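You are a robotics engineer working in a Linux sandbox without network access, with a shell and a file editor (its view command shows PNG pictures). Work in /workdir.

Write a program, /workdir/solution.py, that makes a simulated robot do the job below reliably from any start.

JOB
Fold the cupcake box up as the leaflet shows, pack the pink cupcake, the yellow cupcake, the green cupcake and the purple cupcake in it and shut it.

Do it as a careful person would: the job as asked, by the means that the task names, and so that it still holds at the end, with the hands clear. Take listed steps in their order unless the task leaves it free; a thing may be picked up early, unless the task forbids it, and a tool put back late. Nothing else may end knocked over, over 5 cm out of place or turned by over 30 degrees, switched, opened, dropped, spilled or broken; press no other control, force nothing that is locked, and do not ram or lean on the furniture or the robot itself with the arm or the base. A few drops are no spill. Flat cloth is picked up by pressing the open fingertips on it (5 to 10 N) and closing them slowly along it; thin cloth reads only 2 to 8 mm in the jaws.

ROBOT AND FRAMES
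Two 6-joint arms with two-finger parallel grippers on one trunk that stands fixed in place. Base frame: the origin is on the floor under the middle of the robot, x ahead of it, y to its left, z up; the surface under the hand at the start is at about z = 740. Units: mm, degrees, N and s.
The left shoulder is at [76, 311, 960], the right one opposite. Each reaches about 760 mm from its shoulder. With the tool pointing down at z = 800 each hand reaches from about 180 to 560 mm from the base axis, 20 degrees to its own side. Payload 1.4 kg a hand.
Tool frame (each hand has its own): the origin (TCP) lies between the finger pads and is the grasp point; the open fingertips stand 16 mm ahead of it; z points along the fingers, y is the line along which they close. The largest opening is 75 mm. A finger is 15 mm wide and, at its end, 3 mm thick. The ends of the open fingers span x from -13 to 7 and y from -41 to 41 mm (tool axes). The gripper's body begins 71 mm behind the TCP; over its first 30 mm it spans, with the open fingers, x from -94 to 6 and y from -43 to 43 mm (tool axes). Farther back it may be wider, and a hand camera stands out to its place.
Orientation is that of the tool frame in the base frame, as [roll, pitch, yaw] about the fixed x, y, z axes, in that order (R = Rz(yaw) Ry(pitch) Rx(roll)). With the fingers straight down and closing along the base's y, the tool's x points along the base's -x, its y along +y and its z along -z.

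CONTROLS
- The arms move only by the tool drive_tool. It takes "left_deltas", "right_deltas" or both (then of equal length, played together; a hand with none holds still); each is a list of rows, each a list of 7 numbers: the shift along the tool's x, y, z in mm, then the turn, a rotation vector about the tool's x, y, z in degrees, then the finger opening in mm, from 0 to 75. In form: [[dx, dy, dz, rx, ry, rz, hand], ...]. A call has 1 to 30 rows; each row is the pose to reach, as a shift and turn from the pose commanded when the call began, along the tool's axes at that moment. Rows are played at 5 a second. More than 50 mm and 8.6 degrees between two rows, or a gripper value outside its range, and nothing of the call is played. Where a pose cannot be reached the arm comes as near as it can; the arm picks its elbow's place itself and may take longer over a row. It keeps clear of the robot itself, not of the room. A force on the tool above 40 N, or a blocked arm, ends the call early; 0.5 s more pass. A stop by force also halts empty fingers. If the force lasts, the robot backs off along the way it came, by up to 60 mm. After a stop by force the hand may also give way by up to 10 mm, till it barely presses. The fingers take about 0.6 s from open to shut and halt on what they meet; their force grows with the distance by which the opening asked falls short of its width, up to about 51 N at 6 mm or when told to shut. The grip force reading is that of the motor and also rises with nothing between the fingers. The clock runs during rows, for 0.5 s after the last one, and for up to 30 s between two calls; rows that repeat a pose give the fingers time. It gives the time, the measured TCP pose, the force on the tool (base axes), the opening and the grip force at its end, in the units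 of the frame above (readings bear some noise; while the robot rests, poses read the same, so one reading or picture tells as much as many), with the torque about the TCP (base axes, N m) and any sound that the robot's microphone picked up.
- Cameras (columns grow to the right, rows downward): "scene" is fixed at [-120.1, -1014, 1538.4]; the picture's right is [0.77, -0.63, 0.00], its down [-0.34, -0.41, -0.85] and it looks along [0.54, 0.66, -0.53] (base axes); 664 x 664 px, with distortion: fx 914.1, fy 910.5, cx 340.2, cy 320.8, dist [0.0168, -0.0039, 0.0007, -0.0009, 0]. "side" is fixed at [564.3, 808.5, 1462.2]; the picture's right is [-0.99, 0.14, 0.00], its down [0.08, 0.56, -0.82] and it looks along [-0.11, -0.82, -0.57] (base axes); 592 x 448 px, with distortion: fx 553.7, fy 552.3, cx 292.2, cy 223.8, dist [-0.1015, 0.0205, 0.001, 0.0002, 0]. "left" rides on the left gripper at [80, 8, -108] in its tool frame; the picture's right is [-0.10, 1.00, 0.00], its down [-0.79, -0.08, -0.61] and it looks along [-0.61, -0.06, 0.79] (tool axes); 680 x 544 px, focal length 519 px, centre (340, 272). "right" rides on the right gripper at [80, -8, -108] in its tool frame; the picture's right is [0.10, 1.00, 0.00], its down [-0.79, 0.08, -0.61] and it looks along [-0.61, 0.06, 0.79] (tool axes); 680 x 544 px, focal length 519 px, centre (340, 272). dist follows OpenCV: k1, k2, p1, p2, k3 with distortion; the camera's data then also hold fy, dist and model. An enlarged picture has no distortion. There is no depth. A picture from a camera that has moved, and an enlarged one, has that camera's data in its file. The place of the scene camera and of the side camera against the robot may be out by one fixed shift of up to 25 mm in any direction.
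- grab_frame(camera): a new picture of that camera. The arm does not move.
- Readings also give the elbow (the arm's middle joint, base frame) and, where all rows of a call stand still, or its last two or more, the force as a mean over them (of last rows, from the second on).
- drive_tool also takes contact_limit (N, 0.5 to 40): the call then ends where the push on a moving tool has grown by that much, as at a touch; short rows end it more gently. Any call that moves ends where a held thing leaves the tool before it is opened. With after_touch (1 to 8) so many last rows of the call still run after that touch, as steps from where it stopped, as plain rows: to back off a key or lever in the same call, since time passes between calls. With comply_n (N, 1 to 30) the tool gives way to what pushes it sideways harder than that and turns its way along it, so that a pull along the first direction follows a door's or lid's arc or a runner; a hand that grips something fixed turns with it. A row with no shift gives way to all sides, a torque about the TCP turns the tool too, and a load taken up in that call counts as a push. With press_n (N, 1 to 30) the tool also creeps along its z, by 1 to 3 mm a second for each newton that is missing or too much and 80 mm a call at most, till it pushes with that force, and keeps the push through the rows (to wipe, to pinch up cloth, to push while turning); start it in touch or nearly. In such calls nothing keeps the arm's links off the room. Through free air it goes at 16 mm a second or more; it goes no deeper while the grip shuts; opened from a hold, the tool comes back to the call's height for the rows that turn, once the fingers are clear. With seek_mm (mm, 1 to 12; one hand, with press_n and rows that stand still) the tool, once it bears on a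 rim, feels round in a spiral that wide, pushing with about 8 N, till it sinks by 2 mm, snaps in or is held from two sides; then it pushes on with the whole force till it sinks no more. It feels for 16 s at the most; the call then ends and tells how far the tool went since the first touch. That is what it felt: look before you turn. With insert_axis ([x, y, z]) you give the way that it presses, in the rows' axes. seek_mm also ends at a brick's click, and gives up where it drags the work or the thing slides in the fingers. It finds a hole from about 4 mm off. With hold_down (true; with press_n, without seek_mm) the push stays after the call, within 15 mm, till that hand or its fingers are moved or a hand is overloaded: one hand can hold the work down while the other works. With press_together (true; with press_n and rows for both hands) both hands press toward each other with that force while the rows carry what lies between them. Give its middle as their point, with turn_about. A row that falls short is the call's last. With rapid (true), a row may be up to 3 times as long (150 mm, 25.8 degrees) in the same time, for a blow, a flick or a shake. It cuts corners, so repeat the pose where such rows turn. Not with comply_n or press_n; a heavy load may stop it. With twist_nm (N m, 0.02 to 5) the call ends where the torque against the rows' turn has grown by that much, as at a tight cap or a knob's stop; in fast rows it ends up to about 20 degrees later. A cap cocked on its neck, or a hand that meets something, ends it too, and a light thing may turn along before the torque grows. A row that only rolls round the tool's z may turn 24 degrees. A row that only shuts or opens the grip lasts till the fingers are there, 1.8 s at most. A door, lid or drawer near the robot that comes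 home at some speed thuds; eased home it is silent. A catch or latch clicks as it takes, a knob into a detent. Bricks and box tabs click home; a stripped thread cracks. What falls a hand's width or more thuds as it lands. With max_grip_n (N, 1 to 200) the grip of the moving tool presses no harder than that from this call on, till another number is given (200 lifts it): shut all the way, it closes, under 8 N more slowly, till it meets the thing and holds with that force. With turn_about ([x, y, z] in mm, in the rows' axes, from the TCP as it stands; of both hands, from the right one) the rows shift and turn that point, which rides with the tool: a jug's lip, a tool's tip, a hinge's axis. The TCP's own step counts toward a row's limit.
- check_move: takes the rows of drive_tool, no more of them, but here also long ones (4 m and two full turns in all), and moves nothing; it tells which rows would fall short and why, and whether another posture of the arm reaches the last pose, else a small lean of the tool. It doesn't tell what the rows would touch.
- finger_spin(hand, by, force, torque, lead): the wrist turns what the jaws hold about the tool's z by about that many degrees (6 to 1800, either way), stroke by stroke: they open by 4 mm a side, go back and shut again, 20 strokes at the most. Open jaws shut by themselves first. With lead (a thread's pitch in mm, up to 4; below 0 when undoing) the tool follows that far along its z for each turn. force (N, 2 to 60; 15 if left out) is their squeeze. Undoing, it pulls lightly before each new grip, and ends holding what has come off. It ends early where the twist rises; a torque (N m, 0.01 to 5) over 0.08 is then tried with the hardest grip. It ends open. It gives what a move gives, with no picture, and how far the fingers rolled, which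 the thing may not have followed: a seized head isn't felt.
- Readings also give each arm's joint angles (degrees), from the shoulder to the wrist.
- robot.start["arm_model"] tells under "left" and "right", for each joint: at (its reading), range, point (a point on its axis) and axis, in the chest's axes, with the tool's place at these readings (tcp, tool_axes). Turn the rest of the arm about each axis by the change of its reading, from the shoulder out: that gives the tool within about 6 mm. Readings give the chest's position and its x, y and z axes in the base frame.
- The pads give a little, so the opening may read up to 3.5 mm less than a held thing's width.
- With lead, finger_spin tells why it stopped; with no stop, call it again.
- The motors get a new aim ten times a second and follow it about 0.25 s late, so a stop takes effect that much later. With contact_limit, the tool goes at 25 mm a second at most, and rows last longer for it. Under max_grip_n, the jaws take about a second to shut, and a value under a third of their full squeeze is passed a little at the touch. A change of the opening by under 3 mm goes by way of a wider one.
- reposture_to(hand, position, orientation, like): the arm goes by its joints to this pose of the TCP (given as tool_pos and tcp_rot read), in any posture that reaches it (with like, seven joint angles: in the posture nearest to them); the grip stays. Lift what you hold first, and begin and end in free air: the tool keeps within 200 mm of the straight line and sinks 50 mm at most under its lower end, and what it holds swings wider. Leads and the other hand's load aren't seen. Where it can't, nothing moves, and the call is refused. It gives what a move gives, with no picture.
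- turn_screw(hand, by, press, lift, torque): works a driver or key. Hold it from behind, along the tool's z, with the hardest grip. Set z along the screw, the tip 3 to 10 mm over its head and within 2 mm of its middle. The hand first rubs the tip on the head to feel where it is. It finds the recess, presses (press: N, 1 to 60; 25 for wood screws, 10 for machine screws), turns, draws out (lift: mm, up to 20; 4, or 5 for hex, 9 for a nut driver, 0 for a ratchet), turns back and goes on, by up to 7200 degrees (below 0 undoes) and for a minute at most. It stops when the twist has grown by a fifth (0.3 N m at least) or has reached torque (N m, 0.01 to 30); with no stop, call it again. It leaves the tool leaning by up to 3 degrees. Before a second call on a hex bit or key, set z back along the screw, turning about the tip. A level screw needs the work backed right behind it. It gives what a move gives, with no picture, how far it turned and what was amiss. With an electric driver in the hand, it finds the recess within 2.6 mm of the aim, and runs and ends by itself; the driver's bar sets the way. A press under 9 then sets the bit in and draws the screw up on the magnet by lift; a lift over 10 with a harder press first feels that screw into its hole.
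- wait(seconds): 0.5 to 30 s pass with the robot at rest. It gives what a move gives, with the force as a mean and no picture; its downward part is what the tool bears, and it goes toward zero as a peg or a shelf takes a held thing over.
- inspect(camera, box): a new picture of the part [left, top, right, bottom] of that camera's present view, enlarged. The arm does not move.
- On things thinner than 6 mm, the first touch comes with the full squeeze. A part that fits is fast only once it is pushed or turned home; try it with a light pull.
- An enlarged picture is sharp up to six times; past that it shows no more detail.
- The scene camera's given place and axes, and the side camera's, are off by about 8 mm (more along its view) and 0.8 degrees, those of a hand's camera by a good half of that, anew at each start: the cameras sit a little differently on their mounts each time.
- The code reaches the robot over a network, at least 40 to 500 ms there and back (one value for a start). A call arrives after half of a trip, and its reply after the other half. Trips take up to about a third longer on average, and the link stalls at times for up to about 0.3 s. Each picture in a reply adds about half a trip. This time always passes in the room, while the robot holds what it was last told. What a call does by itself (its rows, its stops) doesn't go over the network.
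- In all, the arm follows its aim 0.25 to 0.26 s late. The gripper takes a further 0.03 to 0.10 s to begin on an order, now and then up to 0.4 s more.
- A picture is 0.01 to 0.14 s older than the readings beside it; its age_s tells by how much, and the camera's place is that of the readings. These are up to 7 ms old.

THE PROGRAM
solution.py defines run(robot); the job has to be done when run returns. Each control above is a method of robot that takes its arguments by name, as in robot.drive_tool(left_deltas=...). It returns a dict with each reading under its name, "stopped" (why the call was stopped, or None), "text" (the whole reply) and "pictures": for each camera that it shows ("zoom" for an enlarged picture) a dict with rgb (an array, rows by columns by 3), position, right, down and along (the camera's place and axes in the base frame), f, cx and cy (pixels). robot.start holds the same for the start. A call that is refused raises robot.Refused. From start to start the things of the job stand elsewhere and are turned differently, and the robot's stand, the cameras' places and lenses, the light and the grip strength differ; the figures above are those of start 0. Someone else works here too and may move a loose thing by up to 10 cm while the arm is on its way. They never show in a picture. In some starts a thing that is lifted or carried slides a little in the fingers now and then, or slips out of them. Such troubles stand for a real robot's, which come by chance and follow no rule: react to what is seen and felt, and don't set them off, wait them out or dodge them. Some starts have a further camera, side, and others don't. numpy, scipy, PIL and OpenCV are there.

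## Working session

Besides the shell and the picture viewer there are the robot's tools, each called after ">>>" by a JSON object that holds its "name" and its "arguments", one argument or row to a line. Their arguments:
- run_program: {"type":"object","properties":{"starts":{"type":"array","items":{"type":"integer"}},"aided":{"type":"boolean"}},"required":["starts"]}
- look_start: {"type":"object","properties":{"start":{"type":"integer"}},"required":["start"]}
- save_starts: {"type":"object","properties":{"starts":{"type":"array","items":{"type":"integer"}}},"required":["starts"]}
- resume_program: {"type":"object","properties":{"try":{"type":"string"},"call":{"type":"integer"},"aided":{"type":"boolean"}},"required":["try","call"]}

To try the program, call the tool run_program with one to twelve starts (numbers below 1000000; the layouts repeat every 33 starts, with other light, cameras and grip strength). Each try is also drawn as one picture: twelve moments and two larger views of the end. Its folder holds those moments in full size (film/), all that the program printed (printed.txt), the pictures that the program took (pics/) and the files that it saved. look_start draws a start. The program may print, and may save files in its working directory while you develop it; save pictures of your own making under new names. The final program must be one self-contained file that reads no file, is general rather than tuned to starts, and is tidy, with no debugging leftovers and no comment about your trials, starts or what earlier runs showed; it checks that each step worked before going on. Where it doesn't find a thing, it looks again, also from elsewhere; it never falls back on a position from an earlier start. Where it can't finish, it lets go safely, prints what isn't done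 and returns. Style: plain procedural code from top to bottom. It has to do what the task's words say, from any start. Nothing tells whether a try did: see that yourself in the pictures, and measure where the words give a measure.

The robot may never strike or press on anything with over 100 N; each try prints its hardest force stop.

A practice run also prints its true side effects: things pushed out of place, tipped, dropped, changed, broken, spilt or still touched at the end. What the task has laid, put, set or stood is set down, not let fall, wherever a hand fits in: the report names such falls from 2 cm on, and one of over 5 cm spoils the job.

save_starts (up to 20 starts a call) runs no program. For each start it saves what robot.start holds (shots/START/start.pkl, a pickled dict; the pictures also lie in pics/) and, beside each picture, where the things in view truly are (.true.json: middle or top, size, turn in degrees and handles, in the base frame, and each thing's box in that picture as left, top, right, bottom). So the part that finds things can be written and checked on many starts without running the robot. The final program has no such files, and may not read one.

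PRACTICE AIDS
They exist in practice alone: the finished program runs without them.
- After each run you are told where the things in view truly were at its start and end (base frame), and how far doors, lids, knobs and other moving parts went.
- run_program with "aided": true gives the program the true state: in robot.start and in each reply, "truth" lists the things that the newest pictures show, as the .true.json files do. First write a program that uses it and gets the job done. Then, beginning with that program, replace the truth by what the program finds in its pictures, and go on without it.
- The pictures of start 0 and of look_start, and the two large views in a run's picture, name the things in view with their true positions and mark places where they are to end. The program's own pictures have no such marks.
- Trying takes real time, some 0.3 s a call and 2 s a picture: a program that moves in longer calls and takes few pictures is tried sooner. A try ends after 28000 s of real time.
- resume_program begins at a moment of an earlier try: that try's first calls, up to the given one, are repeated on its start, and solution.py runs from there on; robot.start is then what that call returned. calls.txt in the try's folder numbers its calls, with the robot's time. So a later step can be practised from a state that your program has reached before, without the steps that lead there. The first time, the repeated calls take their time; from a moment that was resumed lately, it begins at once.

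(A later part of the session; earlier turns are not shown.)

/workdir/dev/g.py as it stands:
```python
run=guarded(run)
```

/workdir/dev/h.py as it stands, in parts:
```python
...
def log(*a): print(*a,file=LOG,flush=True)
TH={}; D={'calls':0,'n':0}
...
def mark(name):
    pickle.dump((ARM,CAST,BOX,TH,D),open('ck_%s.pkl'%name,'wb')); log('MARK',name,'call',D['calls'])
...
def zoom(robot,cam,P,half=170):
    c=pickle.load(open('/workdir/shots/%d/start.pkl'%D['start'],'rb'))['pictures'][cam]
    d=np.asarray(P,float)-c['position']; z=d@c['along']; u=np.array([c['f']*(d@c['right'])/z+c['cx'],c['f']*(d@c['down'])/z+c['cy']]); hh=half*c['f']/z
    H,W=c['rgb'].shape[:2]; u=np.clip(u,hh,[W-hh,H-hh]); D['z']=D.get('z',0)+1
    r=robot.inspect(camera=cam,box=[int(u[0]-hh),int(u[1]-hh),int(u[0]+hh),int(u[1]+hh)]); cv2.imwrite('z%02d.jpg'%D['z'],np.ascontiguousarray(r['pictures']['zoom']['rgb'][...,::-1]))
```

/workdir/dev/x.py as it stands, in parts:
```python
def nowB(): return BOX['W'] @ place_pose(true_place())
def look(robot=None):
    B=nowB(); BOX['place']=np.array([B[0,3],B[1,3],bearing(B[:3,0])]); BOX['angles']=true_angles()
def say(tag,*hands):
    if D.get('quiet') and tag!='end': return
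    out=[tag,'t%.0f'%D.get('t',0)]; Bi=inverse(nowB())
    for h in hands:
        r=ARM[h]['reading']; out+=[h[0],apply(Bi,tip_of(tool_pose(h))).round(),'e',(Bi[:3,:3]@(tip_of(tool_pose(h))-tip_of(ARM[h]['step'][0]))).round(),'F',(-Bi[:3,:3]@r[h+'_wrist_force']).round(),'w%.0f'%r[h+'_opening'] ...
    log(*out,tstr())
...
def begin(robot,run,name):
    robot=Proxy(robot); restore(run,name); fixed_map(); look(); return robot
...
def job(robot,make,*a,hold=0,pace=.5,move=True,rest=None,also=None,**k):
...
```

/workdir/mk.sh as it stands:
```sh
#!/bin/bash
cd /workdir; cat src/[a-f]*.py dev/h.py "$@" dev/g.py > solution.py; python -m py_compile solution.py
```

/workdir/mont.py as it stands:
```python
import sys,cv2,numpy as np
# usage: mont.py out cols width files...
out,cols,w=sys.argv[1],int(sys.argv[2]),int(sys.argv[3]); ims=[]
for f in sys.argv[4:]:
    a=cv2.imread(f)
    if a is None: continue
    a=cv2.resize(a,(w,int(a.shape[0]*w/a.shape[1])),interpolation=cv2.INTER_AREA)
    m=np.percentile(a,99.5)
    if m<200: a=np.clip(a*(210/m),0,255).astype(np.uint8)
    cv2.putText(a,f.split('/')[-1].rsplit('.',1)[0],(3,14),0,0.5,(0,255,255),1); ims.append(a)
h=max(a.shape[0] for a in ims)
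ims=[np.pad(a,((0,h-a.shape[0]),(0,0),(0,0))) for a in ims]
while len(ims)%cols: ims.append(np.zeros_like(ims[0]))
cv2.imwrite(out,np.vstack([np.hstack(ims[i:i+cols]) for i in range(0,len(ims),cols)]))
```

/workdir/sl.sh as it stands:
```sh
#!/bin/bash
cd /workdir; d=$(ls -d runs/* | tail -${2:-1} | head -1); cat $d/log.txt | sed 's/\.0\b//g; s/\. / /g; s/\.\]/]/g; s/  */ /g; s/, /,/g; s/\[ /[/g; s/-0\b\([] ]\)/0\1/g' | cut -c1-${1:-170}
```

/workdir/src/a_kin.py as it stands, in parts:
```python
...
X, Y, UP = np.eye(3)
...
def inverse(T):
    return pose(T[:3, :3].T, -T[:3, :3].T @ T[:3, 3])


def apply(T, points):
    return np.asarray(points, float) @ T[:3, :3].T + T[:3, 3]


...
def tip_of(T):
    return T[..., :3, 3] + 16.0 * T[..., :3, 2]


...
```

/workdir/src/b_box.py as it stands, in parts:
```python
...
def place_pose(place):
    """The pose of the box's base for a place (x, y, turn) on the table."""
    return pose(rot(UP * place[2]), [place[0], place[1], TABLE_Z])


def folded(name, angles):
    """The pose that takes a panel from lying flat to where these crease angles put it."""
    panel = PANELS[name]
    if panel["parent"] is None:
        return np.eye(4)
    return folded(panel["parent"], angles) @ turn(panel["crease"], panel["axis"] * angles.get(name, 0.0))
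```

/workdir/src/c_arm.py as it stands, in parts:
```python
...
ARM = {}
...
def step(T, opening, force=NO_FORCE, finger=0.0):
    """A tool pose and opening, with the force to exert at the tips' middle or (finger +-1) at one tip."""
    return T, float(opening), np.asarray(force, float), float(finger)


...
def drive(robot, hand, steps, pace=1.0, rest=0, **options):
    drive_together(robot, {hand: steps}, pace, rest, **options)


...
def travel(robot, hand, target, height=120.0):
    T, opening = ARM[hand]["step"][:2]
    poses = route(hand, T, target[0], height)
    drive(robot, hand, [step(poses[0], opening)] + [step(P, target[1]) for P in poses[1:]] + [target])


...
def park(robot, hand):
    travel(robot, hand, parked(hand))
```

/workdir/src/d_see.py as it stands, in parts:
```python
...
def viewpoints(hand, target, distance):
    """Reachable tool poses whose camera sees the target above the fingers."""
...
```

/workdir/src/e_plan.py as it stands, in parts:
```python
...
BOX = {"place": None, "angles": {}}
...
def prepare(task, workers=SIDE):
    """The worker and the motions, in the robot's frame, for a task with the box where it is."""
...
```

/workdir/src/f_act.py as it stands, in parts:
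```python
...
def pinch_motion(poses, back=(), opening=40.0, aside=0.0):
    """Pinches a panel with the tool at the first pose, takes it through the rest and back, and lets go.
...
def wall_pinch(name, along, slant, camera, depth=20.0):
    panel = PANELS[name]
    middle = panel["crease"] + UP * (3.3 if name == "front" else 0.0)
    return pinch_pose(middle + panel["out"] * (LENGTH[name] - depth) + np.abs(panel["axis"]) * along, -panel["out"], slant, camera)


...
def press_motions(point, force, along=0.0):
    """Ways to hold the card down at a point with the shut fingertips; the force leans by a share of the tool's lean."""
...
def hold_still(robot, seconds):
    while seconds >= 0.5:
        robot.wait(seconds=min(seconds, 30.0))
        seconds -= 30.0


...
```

>>> {"name": "resume_program", "arguments": {
  "try": "056_start10",
  "call": 251,
  "aided": true
}}

```text
start 10: the program ran to its end; ended at 854 s after 61 calls; force stops 1, the hardest at 40 N; side effects: none; picture: runs/057_start10/film.png
truly, at the start (base frame, mm): cupcake box middle [413.0, -6.0, 741.0], turned 173.0 degrees; pink cupcake middle [633.0, 80.0, 761.0], turned -125.0 degrees; cupcake box inside top [413.0, -8.0, 743.0], turned 173.0 degrees; yellow cupcake middle [400.0, 282.0, 761.0], turned 117.0 degrees; green cupcake middle [640.0, 235.0, 761.0], turned -166.0 degrees; purple cupcake middle [444.0, 352.0, 761.0], turned 5.0 degrees; cupcake box right back ear middle [297.0, -99.0, 741.0], turned to 0.0 degrees (shut 90.0, open 0.0); cupcake box right side middle [311.0, 7.0, 741.0], turned to -0.0 degrees (shut 90.0, open 0.0); cupcake box back wall middle [399.0, -113.0, 741.0], turned to -0.0 degrees (shut 90.0, open 0.0); cupcake box right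 lid wing middle [293.0, -207.0, 741.0], turned to 0.0 degrees (shut 90.0, open 0.0); cupcake box right front ear middle [325.0, 114.0, 741.0], turned to -0.0 degrees (shut 90.0, open 0.0); cupcake box lid middle [385.0, -215.0, 741.0], turned to -0.0 degrees (shut 90.0, open 0.0); cupcake box front wall middle [427.0, 101.0, 741.0], turned to -0.0 degrees (shut 90.0, open 0.0); cupcake box inner wall middle [435.0, 160.0, 741.0], turned to -0.0 degrees (shut 90.0, open 0.0); cupcake box wall top middle [431.0, 131.0, 741.0], turned to -0.0 degrees (shut 90.0, open 0.0); cupcake box left back ear middle [501.0, -126.0, 741.0], turned to 0.0 degrees (shut 90.0, open 0.0)
truly, at the end (base frame, mm): cupcake box middle [482.0, -290.0, 741.0], turned 14.0 degrees; pink cupcake middle [635.0, 79.0, 761.0], turned -126.0 degrees; cupcake box inside top [481.0, -288.0, 743.0], turned 14.0 degrees; yellow cupcake middle [400.0, 282.0, 761.0], turned 117.0 degrees; green cupcake middle [640.0, 235.0, 761.0], turned -166.0 degrees; purple cupcake middle [444.0, 352.0, 761.0], turned 5.0 degrees; cupcake box lid flap middle [407.0, 11.0, 745.0], turned to 9.5 degrees (shut 90.0, open 0.0); cupcake box lid middle [431.0, -85.0, 742.0], turned to -0.0 degrees (shut 90.0, open 0.0); cupcake box left lid wing middle [357.0, -100.0, 762.0], turned to 79.4 degrees (shut 90.0, open 0.0); cupcake box right lid wing middle [520.0, -59.0, 742.0], turned to 0.4 degrees (shut 90.0, open 0.0); cupcake box back wall middle [456.0, -184.0, 742.0], turned to 0.0 degrees (shut 90.0, open 0.0); cupcake box left back ear middle [416.0, -227.0, 770.0], turned to 92.1 degrees (shut 90.0, open 0.0); cupcake box right back ear middle [511.0, -202.0, 770.0], turned to 90.4 degrees (shut 90.0, open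 0.0); cupcake box left front ear middle [453.0, -378.0, 770.0], turned to 88.4 degrees (shut 90.0, open 0.0); cupcake box left side middle [406.0, -308.0, 768.0], turned to 86.4 degrees (shut 90.0, open 0.0); cupcake box inner wall middle [503.0, -375.0, 796.0], turned to 63.5 degrees (shut 90.0, open 0.0)
truly, parts that move: cupcake box right back ear turns from 90 (shut) to 0 (open) degrees: 0 at the start, 0 to 90.5 on the way, 90.4 at the end; cupcake box right side turns from 90 (shut) to 0 (open) degrees: -0 at the start, -0 to 92 on the way, 85.4 at the end; cupcake box back wall turns from 90 (shut) to 0 (open) degrees: -0 at the start, -1.7 to 0.1 on the way, 0 at the end; cupcake box right lid wing turns from 90 (shut) to 0 (open) degrees: 0 at the start, 0 to 0.4 on the way, 0.4 at the end; cupcake box right front ear turns from 90 (shut) to 0 (open) degrees: -0 at the start, -0 to 89.8 on the way, 88.6 at the end; cupcake box lid turns from 90 (shut) to 0 (open) degrees: -0 at the start, -1.2 to 3.5 on the way, -0 at the end; cupcake box front wall turns from 90 (shut) to 0 (open) degrees: -0 at the start, -0 to 89.8 on the way, 51.4 at the end; cupcake box inner wall turns from 90 (shut) to 0 (open) degrees: -0 at the start, -0 to 108.9 on the way, 63.5 at the end
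```

```bash
cd /workdir; ./sl.sh 200
```

```text
== tilt_task ('left wing',45) [39,71]
 place [403 -51 19] -> [[403,-51,19],[360,-160,-30]] 6.1s
 way left [7] margin 16
 carried 1 [362 -159 -30]
 way right [13,46] margin 16
hold t720 l [-105 225 4] e [-2 -2 -3] F [1 -1 -12] w0 box(369,-169,742,-31 t0) lw=0 
near t725 r [78 -39 38] e [1 1 3] F [-1 0 -1] w40 T=50 I=64 F=52 rfe=88 lfe=88 rs=86 
take t727 r [81 -40 38] e [3 0 3] F [-1 1 -1] w2 box(368,-169,741,-31 t0) rs=89 
work t729 r [59 -38 98] e [3 0 -1] F [-2 -1 1] w2 box(360,-165,774,-32 t23) rs=92 lw=20 L=2 
work t731 r [35 -38 131] e [2 -1 0] F [-1 0 0] w2 box(349,-159,793,-32 t41) lw=38 
left t736 r [81 -56 78] e [-2 0 -4] F [0 1 -1] w40 box(366,-169,744,-32 t2) rs=86 lw=2 L=0 
free t737 box(366,-169,742,-32 t0) lw=9 
== fold_task ('left wing',102,45) [10]
 place [359 -159 -31] -> [] 0.2s
 way right [6] margin 16
near t748 r [-105 230 21] e [-11 3 1] F [2 -2 0] w45 ls=86 
take t750 r [-107 226 25] e [-1 -1 -5] F [1 -1 -2] w3 box(368,-173,741,-33 t0) lw=35 
work t754 r [-77 226 43] e [1 -1 1] F [0 -2 -4] w2 box(368,-172,742,-33 t0) lw=82 
work t755 r [-66 226 43] e [1 -2 2] F [1 2 -4] w2 lw=98 
left t764 r [-93 227 81] e [0 -1 -5] F [-1 3 1] w36 box(370,-172,741,-32 t0) lw=56 
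== squeeze_task ('left wing',160) [7]
 place [363 -162 -31] -> [[363,-162,-31],[360,-240,-15]] 0.4s
 way right [5] margin 16
 carried 1 [360 -237 -15]
 way right [4] margin 14
near t782 r [-69 224 3] e [-3 -3 -3] F [-1 -1 -18] w75 box(366,-247,742,-16 t0) 
work t785 r [-59 224 11] e [-2 -3 -2] F [2 0 -17] w61 box(365,-247,742,-16 t0) lw=76 
work t787 r [-47 223 16] e [-3 -4 -2] F [4 1 -18] w44 lw=109 
work t788 r [-45 225 11] e [-6 -2 0] F [-2 -2 -18] w28 lw=129 
work t789 r [-47 225 9] e [-9 -2 -1] F [-1 -3 -17] w24 lw=136 
left t798 r [-86 224 75] e [-1 -1 -4] F [1 1 0] w75 box(366,-247,742,-17 t0) lw=80 
MARK left call 291
== tilt_task ('flap',45) [27,63]
 place [360 -237 -16] -> [[360,-237,-16],[480,-280,15]] 4.9s
 way right [6] margin 16
 carried 1 [478 -279 15]
 way right [12,24] margin 12
hold t823 l [1 319 0] e [1 0 -5] F [-2 -3 -14] w0 box(483,-291,741,14 t0) 
near t830 r [-78 38 37] e [1 -2 2] F [0 0 -1] w40 
take t831 r [-78 38 37] e [1 -2 2] F [1 1 0] w2 box(483,-291,742,14 t0) 
work t834 r [-78 50 139] e [1 -3 -5] F [0 0 1] w2 box(476,-263,866,14 t27) B=-1 P=24 L=4 
work t836 r [-81 52 199] e [-1 -2 -2] F [2 3 1] w2 box(464,-211,943,14 t45) P=43 
left t840 r [-82 23 79] e [0 0 -3] F [1 -1 1] w40 box(483,-291,742,14 t1) B=0 P=1 L=-1 
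free t842 box(482,-290,741,14 t0) P=10 L=0 
== fold_task ('flap',102,45) [10]
 place [477 -278 15] -> [] 0.2s
 way left [6] margin 16
near t853 l [-3 329 19] e [-3 20 -2] F [3 -17 -18] w45 
 ODD ['stops so far: 1,the hardest at 40 N','stopped in row 2 (left hand): the force on the tool passed its limit at 40 N (the readings are from after the stop); the commanded pose is now the measured
TROUBLE an arm was held up: stopped in row 2 (left hand): the force on the tool passed i
end t854 l [-1 328 18] e [0 0 0] F [0 1 -2] w36 r [-208 -101 267] e [0 0 0] F [0 0 0] w75 
```

```bash
cd /workdir
cat > dev/e16.py <<'E'
def st(tag):
    r=D['last']; names=[t['name'].replace('cupcake box ','') for t in r['truth']]
    log(tag,{k[:5]:TH[k]['now'] for k in('front wall','wall top','inner wall') if k in names})
def run(robot):
    robot=begin(robot,'051_start10','front'); D['start']=10; D['quiet']=True
    job(robot,roll_task,pace=.3,hold=2); mark('roll'); st('rolled'); log(D['last'].keys(),D['last']['text'][:200]); log(TH['wall top'],TH['inner wall'])
    h='right'
    for x in (0,42):
        look(); B=place_pose(BOX['place'])
        ms=press_motions(np.array([x,-76.,57.]),-UP*26.0); t=[[[a,p,[],[],l] for a,p,l in ms if abs(p[0][0][1,0])>.7 and p[0][0][2,2]<-.99]]
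        h,(a,p,_,_,l)=prepare(t,[h]); travel(robot,h,a[0]); drive(robot,h,a[1:],.5); drive(robot,h,p,.2,rest=3); say('press',h); st('p')
        zoom(robot,'side',apply(nowB(),[0,-75,20]),60); st('z')
        drive(robot,h,l,.5); st('off')
    for x in (42,-42):
        look(); t=[[pinch_motion([wall_pinch('front',x,*g,depth=44.)]) for g in [(0,1),(0,-1)]]]
        for m in t[0]:
            for ph in m:
                for i,s in enumerate(ph): ph[i]=(folded('front',{'front':90})@s[0],*s[1:])
        h,(a,n,tk,w,l)=prepare(t,[h]); travel(robot,h,a[0]); drive(robot,h,n,.3); drive(robot,h,tk,.2,rest=5); say('pinch',h); st('p')
        drive(robot,h,[step(tk[0][0],0,-UP*15)],.3,rest=2); st('down'); drive(robot,h,tk+l,.5); st('off')
    zoom(robot,'side',apply(nowB(),[0,-75,20]),60)
E
./mk.sh dev/x.py dev/e16.py
```

```text
(no output)
```

>>> {"name": "resume_program", "arguments": {
  "try": "051_start10",
  "call": 212,
  "aided": true
}}

```text
start 10: the program ran to its end; ended at 705 s after 42 calls; force stops 0; side effects: aside stapler was pushed out of place; picture: runs/058_start10/film.png
truly, at the start (base frame, mm): cupcake box middle [413.0, -6.0, 741.0], turned 173.0 degrees; pink cupcake middle [633.0, 80.0, 761.0], turned -125.0 degrees; cupcake box inside top [413.0, -8.0, 743.0], turned 173.0 degrees; yellow cupcake middle [400.0, 282.0, 761.0], turned 117.0 degrees; green cupcake middle [640.0, 235.0, 761.0], turned -166.0 degrees; purple cupcake middle [444.0, 352.0, 761.0], turned 5.0 degrees; cupcake box right back ear middle [297.0, -99.0, 741.0], turned to 0.0 degrees (shut 90.0, open 0.0); cupcake box right side middle [311.0, 7.0, 741.0], turned to -0.0 degrees (shut 90.0, open 0.0); cupcake box back wall middle [399.0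, -113.0, 741.0], turned to -0.0 degrees (shut 90.0, open 0.0); cupcake box right lid wing middle [293.0, -207.0, 741.0], turned to 0.0 degrees (shut 90.0, open 0.0); cupcake box right front ear middle [325.0, 114.0, 741.0], turned to -0.0 degrees (shut 90.0, open 0.0); cupcake box lid middle [385.0, -215.0, 741.0], turned to -0.0 degrees (shut 90.0, open 0.0); cupcake box front wall middle [427.0, 101.0, 741.0], turned to -0.0 degrees (shut 90.0, open 0.0); cupcake box inner wall middle [435.0, 160.0, 741.0], turned to -0.0 degrees (shut 90.0, open 0.0); cupcake box wall top middle [431.0, 131.0, 741.0], turned to -0.0 degrees (shut 90.0, open 0.0); cupcake box left back ear middle [501.0, -126.0, 741.0], turned to 0.0 degrees (shut 90.0, open 0.0)
truly, at the end (base frame, mm): cupcake box middle [444.0, -77.0, 742.0], turned 16.0 degrees; pink cupcake middle [712.0, -19.0, 761.0], turned -150.0 degrees; cupcake box inside top [444.0, -75.0, 743.0], turned 16.0 degrees; yellow cupcake middle [397.0, 294.0, 761.0], turned 115.0 degrees; green cupcake middle [640.0, 235.0, 761.0], turned -166.0 degrees; purple cupcake middle [444.0, 352.0, 761.0], turned 5.0 degrees; cupcake box left front ear middle [420.0, -166.0, 770.0], turned to 90.5 degrees (shut 90.0, open 0.0); cupcake box inner wall middle [478.0, -189.0, 799.0], turned to 55.2 degrees (shut 90.0, open 0.0); cupcake box front wall middle [474.0, -177.0, 756.0], turned to 32.8 degrees (shut 90.0, open 0.0); cupcake box wall top middle [481.0, -200.0, 773.0], turned to 29.9 degrees (shut 90.0, open 0.0); cupcake box left side middle [370.0, -99.0, 768.0], turned to 87.0 degrees (shut 90.0, open 0.0); cupcake box right front ear middle [522.0, -143.0, 774.0], turned to 75.5 degrees (shut 90.0, open 0.0); cupcake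 box right side middle [524.0, -54.0, 767.0], turned to 75.9 degrees (shut 90.0, open 0.0); cupcake box left back ear middle [376.0, -16.0, 770.0], turned to 91.4 degrees (shut 90.0, open 0.0); cupcake box right back ear middle [475.0, 14.0, 774.0], turned to 89.8 degrees (shut 90.0, open 0.0); cupcake box back wall middle [414.0, 27.0, 742.0], turned to -0.0 degrees (shut 90.0, open 0.0)
truly, parts that move: cupcake box right back ear turns from 90 (shut) to 0 (open) degrees: 0 at the start, 0 to 91.2 on the way, 89.8 at the end; cupcake box right side turns from 90 (shut) to 0 (open) degrees: -0 at the start, -0 to 88.6 on the way, 75.9 at the end; cupcake box back wall turns from 90 (shut) to 0 (open) degrees: -0 at the start, -7.7 to 3.1 on the way, -0 at the end; cupcake box right lid wing turns from 90 (shut) to 0 (open) degrees: 0 at the start, 0 to 0.1 on the way, 0.1 at the end; cupcake box right front ear turns from 90 (shut) to 0 (open) degrees: -0 at the start, -0 to 103.1 on the way, 75.5 at the end; cupcake box lid turns from 90 (shut) to 0 (open) degrees: -0 at the start, -0.1 to 0.1 on the way, -0.1 at the end; cupcake box front wall turns from 90 (shut) to 0 (open) degrees: -0 at the start, -0 to 91.7 on the way, 32.8 at the end; cupcake box inner wall turns from 90 (shut) to 0 (open) degrees: -0 at the start, -0 to 111.9 on the way, 55.2 at the end
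```

```bash
cd /workdir; ./sl.sh 600
```

```text
== roll_task () [6,315]
 place [400 -61 -25] -> [[400,-61,-25],[400,-80,15]] 6.6s
 way left [0] margin 16
 carried 1 [405 -82 14]
 way right [5,175] margin 10
hold t633 l [-3 27 4] e [-3 -1 -3] F [-2 0 -16] w0 box(413,-93,741,13 t0) 
near t639 r [2 -192 5] e [2 -6 0] F [-2 3 0] w0 
work t642 r [2 -135 80] e [2 3 4] F [-1 4 2] w0 I=6 T=7 F=54 
work t644 r [-1 -79 73] e [-1 3 1] F [-2 4 -2] w50 I=13 T=25 F=92 lfe=105 ls=84 rfe=103 
work t646 r [-1 -66 44] e [-1 1 7] F [1 2 -5] w60 I=23 T=58 lfe=104 
left t648 r [-1 -66 44] e [-1 1 7] F [1 2 -5] w60 T=59 lfe=103 
free t651 
alone t660 r [-2 -65 21] e [3 12 4] F [0 0 -2] w42 box(413,-79,741,14 t0) I=57 T=81 F=90 lfe=92 ls=88 rfe=92 rs=88 
alone t661 r [1 -74 20] e [4 7 3] F [0 -1 0] w30 box(416,-89,741,13 t0) I=79 T=75 F=88 lfe=89 rfe=89 
alone t663 r [0 -69 85] e [-3 3 -3] F [0 0 2] w30 box(412,-100,792,13 t10) I=77 T=73 B=1 
MARK roll call 233
rolled {'front': 87.7,'wall ': 73,'inner': 77.3}
dict_keys(['stopped','text','time','left_tool_pos','left_tcp_rot','left_wrist_force','left_moment','left_opening','left_gripper_force','left_joint angles','left_elbow','right_tool_pos','right_tcp_rot','right_wrist_force','right_moment','right_opening','right_gripper_force','right_joint angles','right_elbow',"right joints allow a turn about the tool's z of",'chest position','chest axes','truth','pictures']) time: 663
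left_tool_pos: [322.4,425.5,1025.3]
left_tcp_rot: [178.3,4.6,159.1]
left_wrist_force: [0.7,0.9,-0.4]
left_moment: [0.01,-0.03,-0.02]
left_opening: 74.9
left_gripper_force: 0.1
left
{'name': 'cupcake box wall top','centre': [428,-168,859],'moves': 'turns','axis': [-0.97,-0.23,0],'pivot': [429,-171,859],'now': 73,'shut_open': [90,0]} {'name': 'cupcake box inner wall','centre': [425,-155,835],'handles': [[424,-149,818]],'moves': 'turns','axis': [-0.97,-0.23,0],'pivot': [427,-165,860],'now': 77.3,'shut_open': [90,0]}
 way right [0] margin 15
press t672 r [12 -82 46] e [-8 0 -11] F [6 -1 -18] w8 box(501,-129,771,-72 t21) I=110 T=70 lbe=92 F=90 B=3 rbe=90 
p {'front': 90,'wall ': 70,'inner': 110.1}
z {'front': 90,'wall ': 70.1,'inner': 110}
off {'front': 90,'wall ': 70.1,'inner': 110}
 way right [1] margin 15
press t684 r [-1 -82 33] e [-10 -1 -24] F [4 1 -13] w8 box(406,-125,753,13 t9) B=2 
p {'front': 90.2,'wall ': 70.1,'inner': 110}
z {'front': 90.2,'wall ': 70.1,'inner': 110}
off {'front': 90,'wall ': 69.3,'inner': 110.8}
 way right [0] margin 16
pinch t691 r [26 -130 25] e [5 -9 14] F [0 2 -4] w5 box(443,-70,777,6 t25) I=43 T=54 F=24 lfe=85 ls=87 rfe=54 B=-2 rs=74 
p {'front': 24.3,'wall ': 54.2,'inner': 43.3}
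down {'front': 32.4,'wall ': 13.5,'inner': 80.4}
off {'front': 31.4,'wall ': 28.9,'inner': 57.1}
 way right [0] margin 16
pinch t701 r [-39 -82 14] e [1 0 3] F [0 -1 -1] w2 box(443,-67,741,16 t0) I=57 T=30 lbe=91 F=31 lfe=90 rfe=75 B=0 rs=76 
p {'front': 30.7,'wall ': 30.5,'inner': 57.1}
down {'front': 30.8,'wall ': 30.5,'inner': 57.1}
off {'front': 32.8,'wall ': 29.9,'inner': 55.2}
```

```bash
cd /workdir; cat > dev/e16.py <<'E'
def st(tag):
    r=D['last']; names=[t['name'].replace('cupcake box ','') for t in r['truth']]
    log('     ',tag,{k[:5]:TH[k]['now'] for k in('front wall','wall top','inner wall') if k in names})
def run(robot):
    robot=begin(robot,'055_start10','roll'); D['start']=10
    h='right'; look(); B=place_pose(BOX['place'])
    zoom(robot,'side',apply(nowB(),[40,-75,10]),45)
    P=viewpoints('left',apply(B,[0,-72,3]),190); C=P@ARM['left']['mount']; loc=apply(inverse(B),C[:,:3,3]); ok=(tip_of(P)[:,2]>740+70)
    i=np.argmax(np.where(ok,loc[:,1]-abs(loc[:,0]),-1e9)); log('cam',loc[i]); travel(robot,'left',step(P[i],75)); robot.grab_frame(camera='left'); park(robot,'left')
    for x in (0,42):
        look(); B=place_pose(BOX['place'])
        ms=press_motions(np.array([x,-73.,58.]),-UP*28.0); t=[[[a,p,[],[],l] for a,p,l in ms if abs(p[0][0][1,0])>.7 and p[0][0][2,2]<-.99]]
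        h,(a,p,_,_,l)=prepare(t,[h]); travel(robot,h,a[0]); drive(robot,h,a[1:],.5); drive(robot,h,p,.2,rest=3); say('press',h); st('p')
        zoom(robot,'side',apply(nowB(),[0,-75,30]),60); st('z')
        drive(robot,h,l,.5); st('off')
E
./mk.sh dev/x.py dev/e16.py
```

```text
(no output)
```

>>> {"name": "resume_program", "arguments": {
  "try": "055_start10",
  "call": 246,
  "aided": true
}}

```text
start 10: the program ran to its end; ended at 705 s after 14 calls; force stops 0; side effects: none; picture: runs/059_start10/film.png
truly, at the start (base frame, mm): cupcake box middle [413.0, -6.0, 741.0], turned 173.0 degrees; pink cupcake middle [633.0, 80.0, 761.0], turned -125.0 degrees; cupcake box inside top [413.0, -8.0, 743.0], turned 173.0 degrees; yellow cupcake middle [400.0, 282.0, 761.0], turned 117.0 degrees; green cupcake middle [640.0, 235.0, 761.0], turned -166.0 degrees; purple cupcake middle [444.0, 352.0, 761.0], turned 5.0 degrees; cupcake box right back ear middle [297.0, -99.0, 741.0], turned to 0.0 degrees (shut 90.0, open 0.0); cupcake box right side middle [311.0, 7.0, 741.0], turned to -0.0 degrees (shut 90.0, open 0.0); cupcake box back wall middle [399.0, -113.0, 741.0], turned to -0.0 degrees (shut 90.0, open 0.0); cupcake box right lid wing middle [293.0, -207.0, 741.0], turned to 0.0 degrees (shut 90.0, open 0.0); cupcake box right front ear middle [325.0, 114.0, 741.0], turned to -0.0 degrees (shut 90.0, open 0.0); cupcake box lid middle [385.0, -215.0, 741.0], turned to -0.0 degrees (shut 90.0, open 0.0); cupcake box front wall middle [427.0, 101.0, 741.0], turned to -0.0 degrees (shut 90.0, open 0.0); cupcake box inner wall middle [435.0, 160.0, 741.0], turned to -0.0 degrees (shut 90.0, open 0.0); cupcake box wall top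 middle [431.0, 131.0, 741.0], turned to -0.0 degrees (shut 90.0, open 0.0); cupcake box left back ear middle [501.0, -126.0, 741.0], turned to 0.0 degrees (shut 90.0, open 0.0)
truly, at the end (base frame, mm): cupcake box middle [412.0, -62.0, 742.0], turned 18.0 degrees; pink cupcake middle [635.0, 79.0, 761.0], turned -126.0 degrees; cupcake box inside top [411.0, -60.0, 743.0], turned 18.0 degrees; yellow cupcake middle [400.0, 282.0, 761.0], turned 117.0 degrees; green cupcake middle [640.0, 235.0, 761.0], turned -166.0 degrees; purple cupcake middle [444.0, 352.0, 761.0], turned 5.0 degrees; cupcake box wall top middle [436.0, -137.0, 796.0], turned to 69.9 degrees (shut 90.0, open 0.0); cupcake box right front ear middle [481.0, -122.0, 769.0], turned to 89.6 degrees (shut 90.0, open 0.0); cupcake box inner wall middle [434.0, -133.0, 771.0], turned to 108.0 degrees (shut 90.0, open 0.0); cupcake box front wall middle [437.0, -140.0, 768.0], turned to 89.8 degrees (shut 90.0, open 0.0); cupcake box right side middle [485.0, -39.0, 768.0], turned to 88.3 degrees (shut 90.0, open 0.0); cupcake box left side middle [338.0, -86.0, 768.0], turned to 88.8 degrees (shut 90.0, open 0.0); cupcake box right back ear middle [434.0, 27.0, 769.0], turned to 90.5 degrees (shut 90.0, open 0.0); cupcake box left back ear middle [343.0, -3.0, 769.0], turned to 92.3 degrees (shut 90.0, open 0.0); cupcake box back wall middle [379.0, 41.0, 742.0], turned to -0.0 degrees (shut 90.0, open 0.0); cupcake box lid middle [347.0, 139.0, 741.0], turned to 0.0 degrees (shut 90.0, open 0.0)
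truly, parts that move: cupcake box right back ear turns from 90 (shut) to 0 (open) degrees: 0 at the start, 0 to 90.5 on the way, 90.5 at the end; cupcake box right side turns from 90 (shut) to 0 (open) degrees: -0 at the start, -0 to 88.3 on the way, 88.3 at the end; cupcake box back wall turns from 90 (shut) to 0 (open) degrees: -0 at the start, -0.2 to -0 on the way, -0 at the end; cupcake box right lid wing turns from 90 (shut) to 0 (open) degrees: 0 at the start, 0 to 0 on the way, 0 at the end; cupcake box right front ear turns from 90 (shut) to 0 (open) degrees: -0 at the start, -0 to 89.8 on the way, 89.6 at the end; cupcake box lid turns from 90 (shut) to 0 (open) degrees: -0 at the start, -0 to -0 on the way, 0 at the end; cupcake box front wall turns from 90 (shut) to 0 (open) degrees: -0 at the start, -0 to 89.8 on the way, 89.8 at the end; cupcake box inner wall turns from 90 (shut) to 0 (open) degrees: -0 at the start, -0 to 108.9 on the way, 108 at the end
```

```bash
cd /workdir; ./sl.sh 300; d=$(ls -d runs/* | tail -1); python mont.py /tmp/m.png 2 700 $d/z0[345].jpg $d/s*.jpg; ls $d
```

```text
cam [-42.6 27.5 159.2]
 way right [0] margin 15
press t692 r [-3 -76 53] e [-3 -3 -5] F [-1 0 -28] w0 
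 p {'front': 89.8,'wall ': 70.2,'inner': 108.1}
 z {'front': 89.8,'wall ': 70.2,'inner': 108.1}
 off {'front': 89.8,'wall ': 69.8,'inner': 108.4}
 way right [0] margin 15
press t702 r [39 -75 53] e [-3 -2 -5] F [1 0 -28] w0 I=108 
 p {'front': 89.7,'wall ': 70.3,'inner': 107.7}
 z {'front': 89.7,'wall ': 70.3,'inner': 107.7}
 off {'front': 89.8,'wall ': 69.9,'inner': 108}
calls.txt
film
film.png
log.txt
pics
printed.txt
s013.jpg
s013.pkl
solution.py
z01.jpg
z02.jpg
z03.jpg
```

View /tmp/m.png

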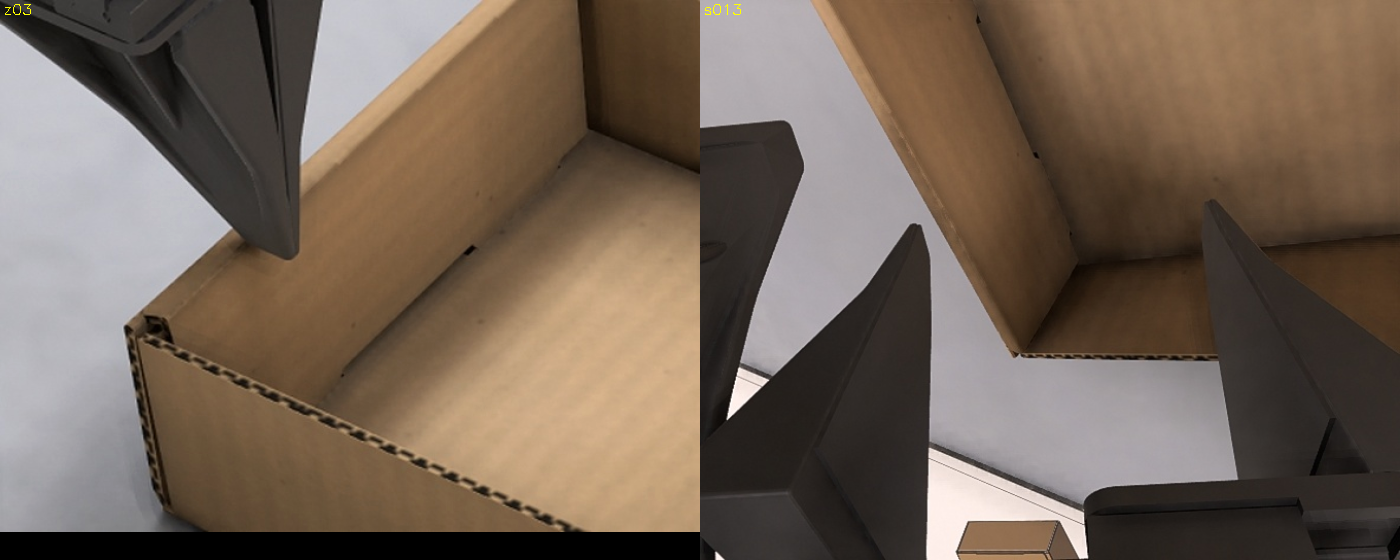

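```bash
cd /workdir; cat > dev/e16.py <<'E'
def st(tag):
    r=D['last']; names=[t['name'].replace('cupcake box ','') for t in r['truth']]
    log('     ',tag,{k[:5]:TH[k]['now'] for k in('front wall','wall top','inner wall') if k in names},r['right_opening'],r['right_gripper_force'])
def run(robot):
    robot=begin(robot,'055_start10','roll'); D['start']=10
    h='right'; look()
    t=[[pinch_motion([folded('front',{'front':90})@wall_pinch('front',0,*g,depth=40.)]) for g in [(0,1),(0,-1)]]]
    h,(a,n,tk,w,l)=prepare(t,[h]); travel(robot,h,a[0]); drive(robot,h,n,.3); T=tk[0][0]
    drive(robot,h,[step(T,16)],.2,rest=3); st('16')
    for g in (4,7,12):
        drive(robot,h,[step(T,0)],.2,rest=10,max_grip_n=g); st('grip%d'%g)
        drive(robot,h,[step(T,0,-UP*6)],.1,rest=2); say('down',h); st('down')
        drive(robot,h,[step(T,0)],.1,rest=2); st('up')
    drive(robot,h,l,.3,max_grip_n=200); st('off'); say('end',h)
    zoom(robot,'side',apply(nowB(),[0,-75,30]),60); mark('click')
E
./mk.sh dev/x.py dev/e16.py
```

```text
(no output)
```

>>> {"name": "resume_program", "arguments": {
  "try": "055_start10",
  "call": 246,
  "aided": true
}}

```text
start 10: the program ran to its end; ended at 701 s after 14 calls; force stops 0; side effects: none; picture: runs/060_start10/film.png
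truly, at the start (base frame, mm): cupcake box middle [413.0, -6.0, 741.0], turned 173.0 degrees; pink cupcake middle [633.0, 80.0, 761.0], turned -125.0 degrees; cupcake box inside top [413.0, -8.0, 743.0], turned 173.0 degrees; yellow cupcake middle [400.0, 282.0, 761.0], turned 117.0 degrees; green cupcake middle [640.0, 235.0, 761.0], turned -166.0 degrees; purple cupcake middle [444.0, 352.0, 761.0], turned 5.0 degrees; cupcake box right back ear middle [297.0, -99.0, 741.0], turned to 0.0 degrees (shut 90.0, open 0.0); cupcake box right side middle [311.0, 7.0, 741.0], turned to -0.0 degrees (shut 90.0, open 0.0); cupcake box back wall middle [399.0, -113.0, 741.0], turned to -0.0 degrees (shut 90.0, open 0.0); cupcake box right lid wing middle [293.0, -207.0, 741.0], turned to 0.0 degrees (shut 90.0, open 0.0); cupcake box right front ear middle [325.0, 114.0, 741.0], turned to -0.0 degrees (shut 90.0, open 0.0); cupcake box lid middle [385.0, -215.0, 741.0], turned to -0.0 degrees (shut 90.0, open 0.0); cupcake box front wall middle [427.0, 101.0, 741.0], turned to -0.0 degrees (shut 90.0, open 0.0); cupcake box inner wall middle [435.0, 160.0, 741.0], turned to -0.0 degrees (shut 90.0, open 0.0); cupcake box wall top middle [431.0, 131.0, 741.0], turned to -0.0 degrees (shut 90.0, open 0.0); cupcake box left back ear middle [501.0, -126.0, 741.0], turned to 0.0 degrees (shut 90.0, open 0.0)
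truly, at the end (base frame, mm): cupcake box middle [411.0, -59.0, 741.0], turned 17.0 degrees; pink cupcake middle [635.0, 79.0, 761.0], turned -126.0 degrees; cupcake box inside top [410.0, -58.0, 743.0], turned 17.0 degrees; yellow cupcake middle [400.0, 282.0, 761.0], turned 117.0 degrees; green cupcake middle [640.0, 235.0, 761.0], turned -166.0 degrees; purple cupcake middle [444.0, 352.0, 761.0], turned 5.0 degrees; cupcake box wall top middle [434.0, -134.0, 795.0], turned to 74.5 degrees (shut 90.0, open 0.0); cupcake box inner wall middle [433.0, -131.0, 770.0], turned to 104.5 degrees (shut 90.0, open 0.0); cupcake box front wall middle [435.0, -137.0, 768.0], turned to 89.7 degrees (shut 90.0, open 0.0); cupcake box right front ear middle [480.0, -120.0, 769.0], turned to 89.6 degrees (shut 90.0, open 0.0); cupcake box right side middle [484.0, -36.0, 768.0], turned to 88.6 degrees (shut 90.0, open 0.0); cupcake box left side middle [337.0, -82.0, 768.0], turned to 88.8 degrees (shut 90.0, open 0.0); cupcake box right back ear middle [433.0, 29.0, 769.0], turned to 90.5 degrees (shut 90.0, open 0.0); cupcake box left back ear middle [342.0, 0.0, 769.0], turned to 92.2 degrees (shut 90.0, open 0.0); cupcake box back wall middle [378.0, 44.0, 741.0], turned to 0.0 degrees (shut 90.0, open 0.0); cupcake box lid middle [347.0, 142.0, 741.0], turned to -0.0 degrees (shut 90.0, open 0.0)
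truly, parts that move: cupcake box right back ear turns from 90 (shut) to 0 (open) degrees: 0 at the start, 0 to 90.5 on the way, 90.5 at the end; cupcake box right side turns from 90 (shut) to 0 (open) degrees: -0 at the start, -0 to 88.6 on the way, 88.6 at the end; cupcake box back wall turns from 90 (shut) to 0 (open) degrees: -0 at the start, -0.2 to -0 on the way, 0 at the end; cupcake box right lid wing turns from 90 (shut) to 0 (open) degrees: 0 at the start, 0 to 0 on the way, 0 at the end; cupcake box right front ear turns from 90 (shut) to 0 (open) degrees: -0 at the start, -0 to 89.8 on the way, 89.6 at the end; cupcake box lid turns from 90 (shut) to 0 (open) degrees: -0 at the start, -0 to -0 on the way, -0 at the end; cupcake box front wall turns from 90 (shut) to 0 (open) degrees: -0 at the start, -0 to 90 on the way, 89.7 at the end; cupcake box inner wall turns from 90 (shut) to 0 (open) degrees: -0 at the start, -0 to 110 on the way, 104.5 at the end
```

```bash
cd /workdir; ./sl.sh 300
```

```text
 way right [0] margin 16
 16 {'front': 89.8,'wall ': 69.6,'inner': 108.9} 16.1 0.1
 grip4 {'front': 90,'wall ': 70,'inner': 110} 9.2 6.2
down t683 r [2 -82 14] e [2 0 0] F [1 0 -5] w9 box(411,-59,742,18 t0) T=73 I=107 
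 down {'front': 89.9,'wall ': 72.8,'inner': 107.4} 9.2 6.5
 up {'front': 89.9,'wall ': 73,'inner': 107.1} 9.2 6.6
 grip7 {'front': 89.9,'wall ': 73,'inner': 107.1} 9.2 7.2
down t690 r [2 -82 14] e [2 0 -1] F [1 0 -5] w9 box(411,-59,741,18 t0) T=74 I=106 
 down {'front': 89.8,'wall ': 74,'inner': 106.2} 9.2 6.7
 up {'front': 89.8,'wall ': 74.3,'inner': 105.9} 9.2 7
 grip12 {'front': 89.8,'wall ': 74.3,'inner': 105.9} 9.1 10.8
down t696 r [2 -82 14] e [2 0 -1] F [2 0 -5] w9 
 down {'front': 89.8,'wall ': 74.4,'inner': 105.8} 9.1 10.8
 up {'front': 89.8,'wall ': 74.4,'inner': 105.8} 9.1 10.5
 off {'front': 89.7,'wall ': 74.5,'inner': 104.5} 39.9 0.2
end t700 r [1 -81 60] e [-1 1 -5] F [1 0 0] w40 box(411,-59,741,17 t0) I=104 
MARK click call 260
```

```bash
cd /workdir; cat > dev/e16.py <<'E'
def st(tag):
    r=D['last']; names=[t['name'].replace('cupcake box ','') for t in r['truth']]
    log('     ',tag,{k[:5]:TH[k]['now'] for k in('front wall','wall top','inner wall') if k in names},r['right_opening'],r['right_gripper_force'])
def run(robot):
    robot=begin(robot,'060_start10','click'); D['start']=10
    h='right'; look()
    ms=press_motions(np.array([0,-75.,58.]),-UP*28.0); t=[[[a,p,[],[],l] for a,p,l in ms if abs(p[0][0][1,0])>.7 and p[0][0][2,2]<-.99]]
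    h,(a,p,_,_,l)=prepare(t,[h]); travel(robot,h,a[0]); drive(robot,h,a[1:],.5)
    for f in (5,10,16,26): drive(robot,h,[step(p[0][0],0,-UP*f)],.2,rest=3); say('press',h); st('p%d'%f)
    drive(robot,h,l,.5); st('off'); hold_still(robot,5); st('later')
    zoom(robot,'side',apply(nowB(),[0,-75,30]),60); mark('click')
E
./mk.sh dev/x.py dev/e16.py
```

```text
(no output)
```

>>> {"name": "resume_program", "arguments": {
  "try": "060_start10",
  "call": 260,
  "aided": true
}}

```text
start 10: the program ran to its end; ended at 722 s after 9 calls; force stops 0; side effects: none; picture: runs/061_start10/film.png
truly, at the start (base frame, mm): cupcake box middle [413.0, -6.0, 741.0], turned 173.0 degrees; pink cupcake middle [633.0, 80.0, 761.0], turned -125.0 degrees; cupcake box inside top [413.0, -8.0, 743.0], turned 173.0 degrees; yellow cupcake middle [400.0, 282.0, 761.0], turned 117.0 degrees; green cupcake middle [640.0, 235.0, 761.0], turned -166.0 degrees; purple cupcake middle [444.0, 352.0, 761.0], turned 5.0 degrees; cupcake box right back ear middle [297.0, -99.0, 741.0], turned to 0.0 degrees (shut 90.0, open 0.0); cupcake box right side middle [311.0, 7.0, 741.0], turned to -0.0 degrees (shut 90.0, open 0.0); cupcake box back wall middle [399.0, -113.0, 741.0], turned to -0.0 degrees (shut 90.0, open 0.0); cupcake box right lid wing middle [293.0, -207.0, 741.0], turned to 0.0 degrees (shut 90.0, open 0.0); cupcake box right front ear middle [325.0, 114.0, 741.0], turned to -0.0 degrees (shut 90.0, open 0.0); cupcake box lid middle [385.0, -215.0, 741.0], turned to -0.0 degrees (shut 90.0, open 0.0); cupcake box front wall middle [427.0, 101.0, 741.0], turned to -0.0 degrees (shut 90.0, open 0.0); cupcake box inner wall middle [435.0, 160.0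, 741.0], turned to -0.0 degrees (shut 90.0, open 0.0); cupcake box wall top middle [431.0, 131.0, 741.0], turned to -0.0 degrees (shut 90.0, open 0.0); cupcake box left back ear middle [501.0, -126.0, 741.0], turned to 0.0 degrees (shut 90.0, open 0.0)
truly, at the end (base frame, mm): cupcake box middle [411.0, -59.0, 742.0], turned 17.0 degrees; pink cupcake middle [635.0, 79.0, 761.0], turned -126.0 degrees; cupcake box inside top [410.0, -58.0, 743.0], turned 17.0 degrees; yellow cupcake middle [400.0, 282.0, 761.0], turned 117.0 degrees; green cupcake middle [640.0, 235.0, 761.0], turned -166.0 degrees; purple cupcake middle [444.0, 352.0, 761.0], turned 5.0 degrees; cupcake box wall top middle [434.0, -134.0, 795.0], turned to 89.2 degrees (shut 90.0, open 0.0); cupcake box inner wall middle [433.0, -131.0, 768.0], turned to 90.1 degrees (shut 90.0, open 0.0); cupcake box front wall middle [435.0, -137.0, 768.0], turned to 89.5 degrees (shut 90.0, open 0.0); cupcake box right front ear middle [480.0, -120.0, 768.0], turned to 89.6 degrees (shut 90.0, open 0.0); cupcake box left front ear middle [389.0, -148.0, 768.0], turned to 89.6 degrees (shut 90.0, open 0.0); cupcake box right side middle [484.0, -36.0, 768.0], turned to 89.2 degrees (shut 90.0, open 0.0); cupcake box left side middle [337.0, -82.0, 768.0], turned to 89.2 degrees (shut 90.0, open 0.0); cupcake box left back ear middle [342.0, 0.0, 768.0], turned to 92.2 degrees (shut 90.0, open 0.0); cupcake box right back ear middle [433.0, 29.0, 768.0], turned to 90.5 degrees (shut 90.0, open 0.0); cupcake box back wall middle [378.0, 44.0, 742.0], turned to -0.1 degrees (shut 90.0, open 0.0)
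truly, parts that move: cupcake box right back ear turns from 90 (shut) to 0 (open) degrees: 0 at the start, 0 to 90.5 on the way, 90.5 at the end; cupcake box right side turns from 90 (shut) to 0 (open) degrees: -0 at the start, -0 to 89.2 on the way, 89.2 at the end; cupcake box back wall turns from 90 (shut) to 0 (open) degrees: -0 at the start, -0.2 to -0 on the way, -0.1 at the end; cupcake box right lid wing turns from 90 (shut) to 0 (open) degrees: 0 at the start, 0 to 0 on the way, 0 at the end; cupcake box right front ear turns from 90 (shut) to 0 (open) degrees: -0 at the start, -0 to 89.8 on the way, 89.6 at the end; cupcake box lid turns from 90 (shut) to 0 (open) degrees: -0 at the start, -0 to -0 on the way, -0 at the end; cupcake box front wall turns from 90 (shut) to 0 (open) degrees: -0 at the start, -0 to 90 on the way, 89.5 at the end; cupcake box inner wall turns from 90 (shut) to 0 (open) degrees: -0 at the start, -0 to 110 on the way, 90.1 at the end
```

```bash
cd /workdir; ./sl.sh 300
```

```text
 way right [0] margin 15
 ODD ['heard: click,click']
press t708 r [-2 -76 57] e [-2 -1 -1] F [-1 2 -7] w0 T=81 I=98 
 p5 {'front': 89.6,'wall ': 80.7,'inner': 98.5} 0.2 40
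press t710 r [-3 -76 57] e [-3 -1 -1] F [0 0 -10] w0 
 p10 {'front': 89.6,'wall ': 80.7,'inner': 98.5} 0.2 40.3
press t712 r [-3 -77 55] e [-3 -2 -3] F [1 -1 -16] w0 T=82 I=97 
 p16 {'front': 89.5,'wall ': 81.8,'inner': 97.4} 0.2 40.6
press t714 r [-5 -77 53] e [-5 -2 -5] F [0 -2 -23] w0 box(411,-59,742,17 t0) T=89 I=90 rs=89 
 p26 {'front': 89.6,'wall ': 88.8,'inner': 90.4} 0.2 40.3
 off {'front': 89.5,'wall ': 89.2,'inner': 90.1} 0.2 39.8
 later {'front': 89.5,'wall ': 89.2,'inner': 90.1} 0.2 40.3
MARK click call 269
```

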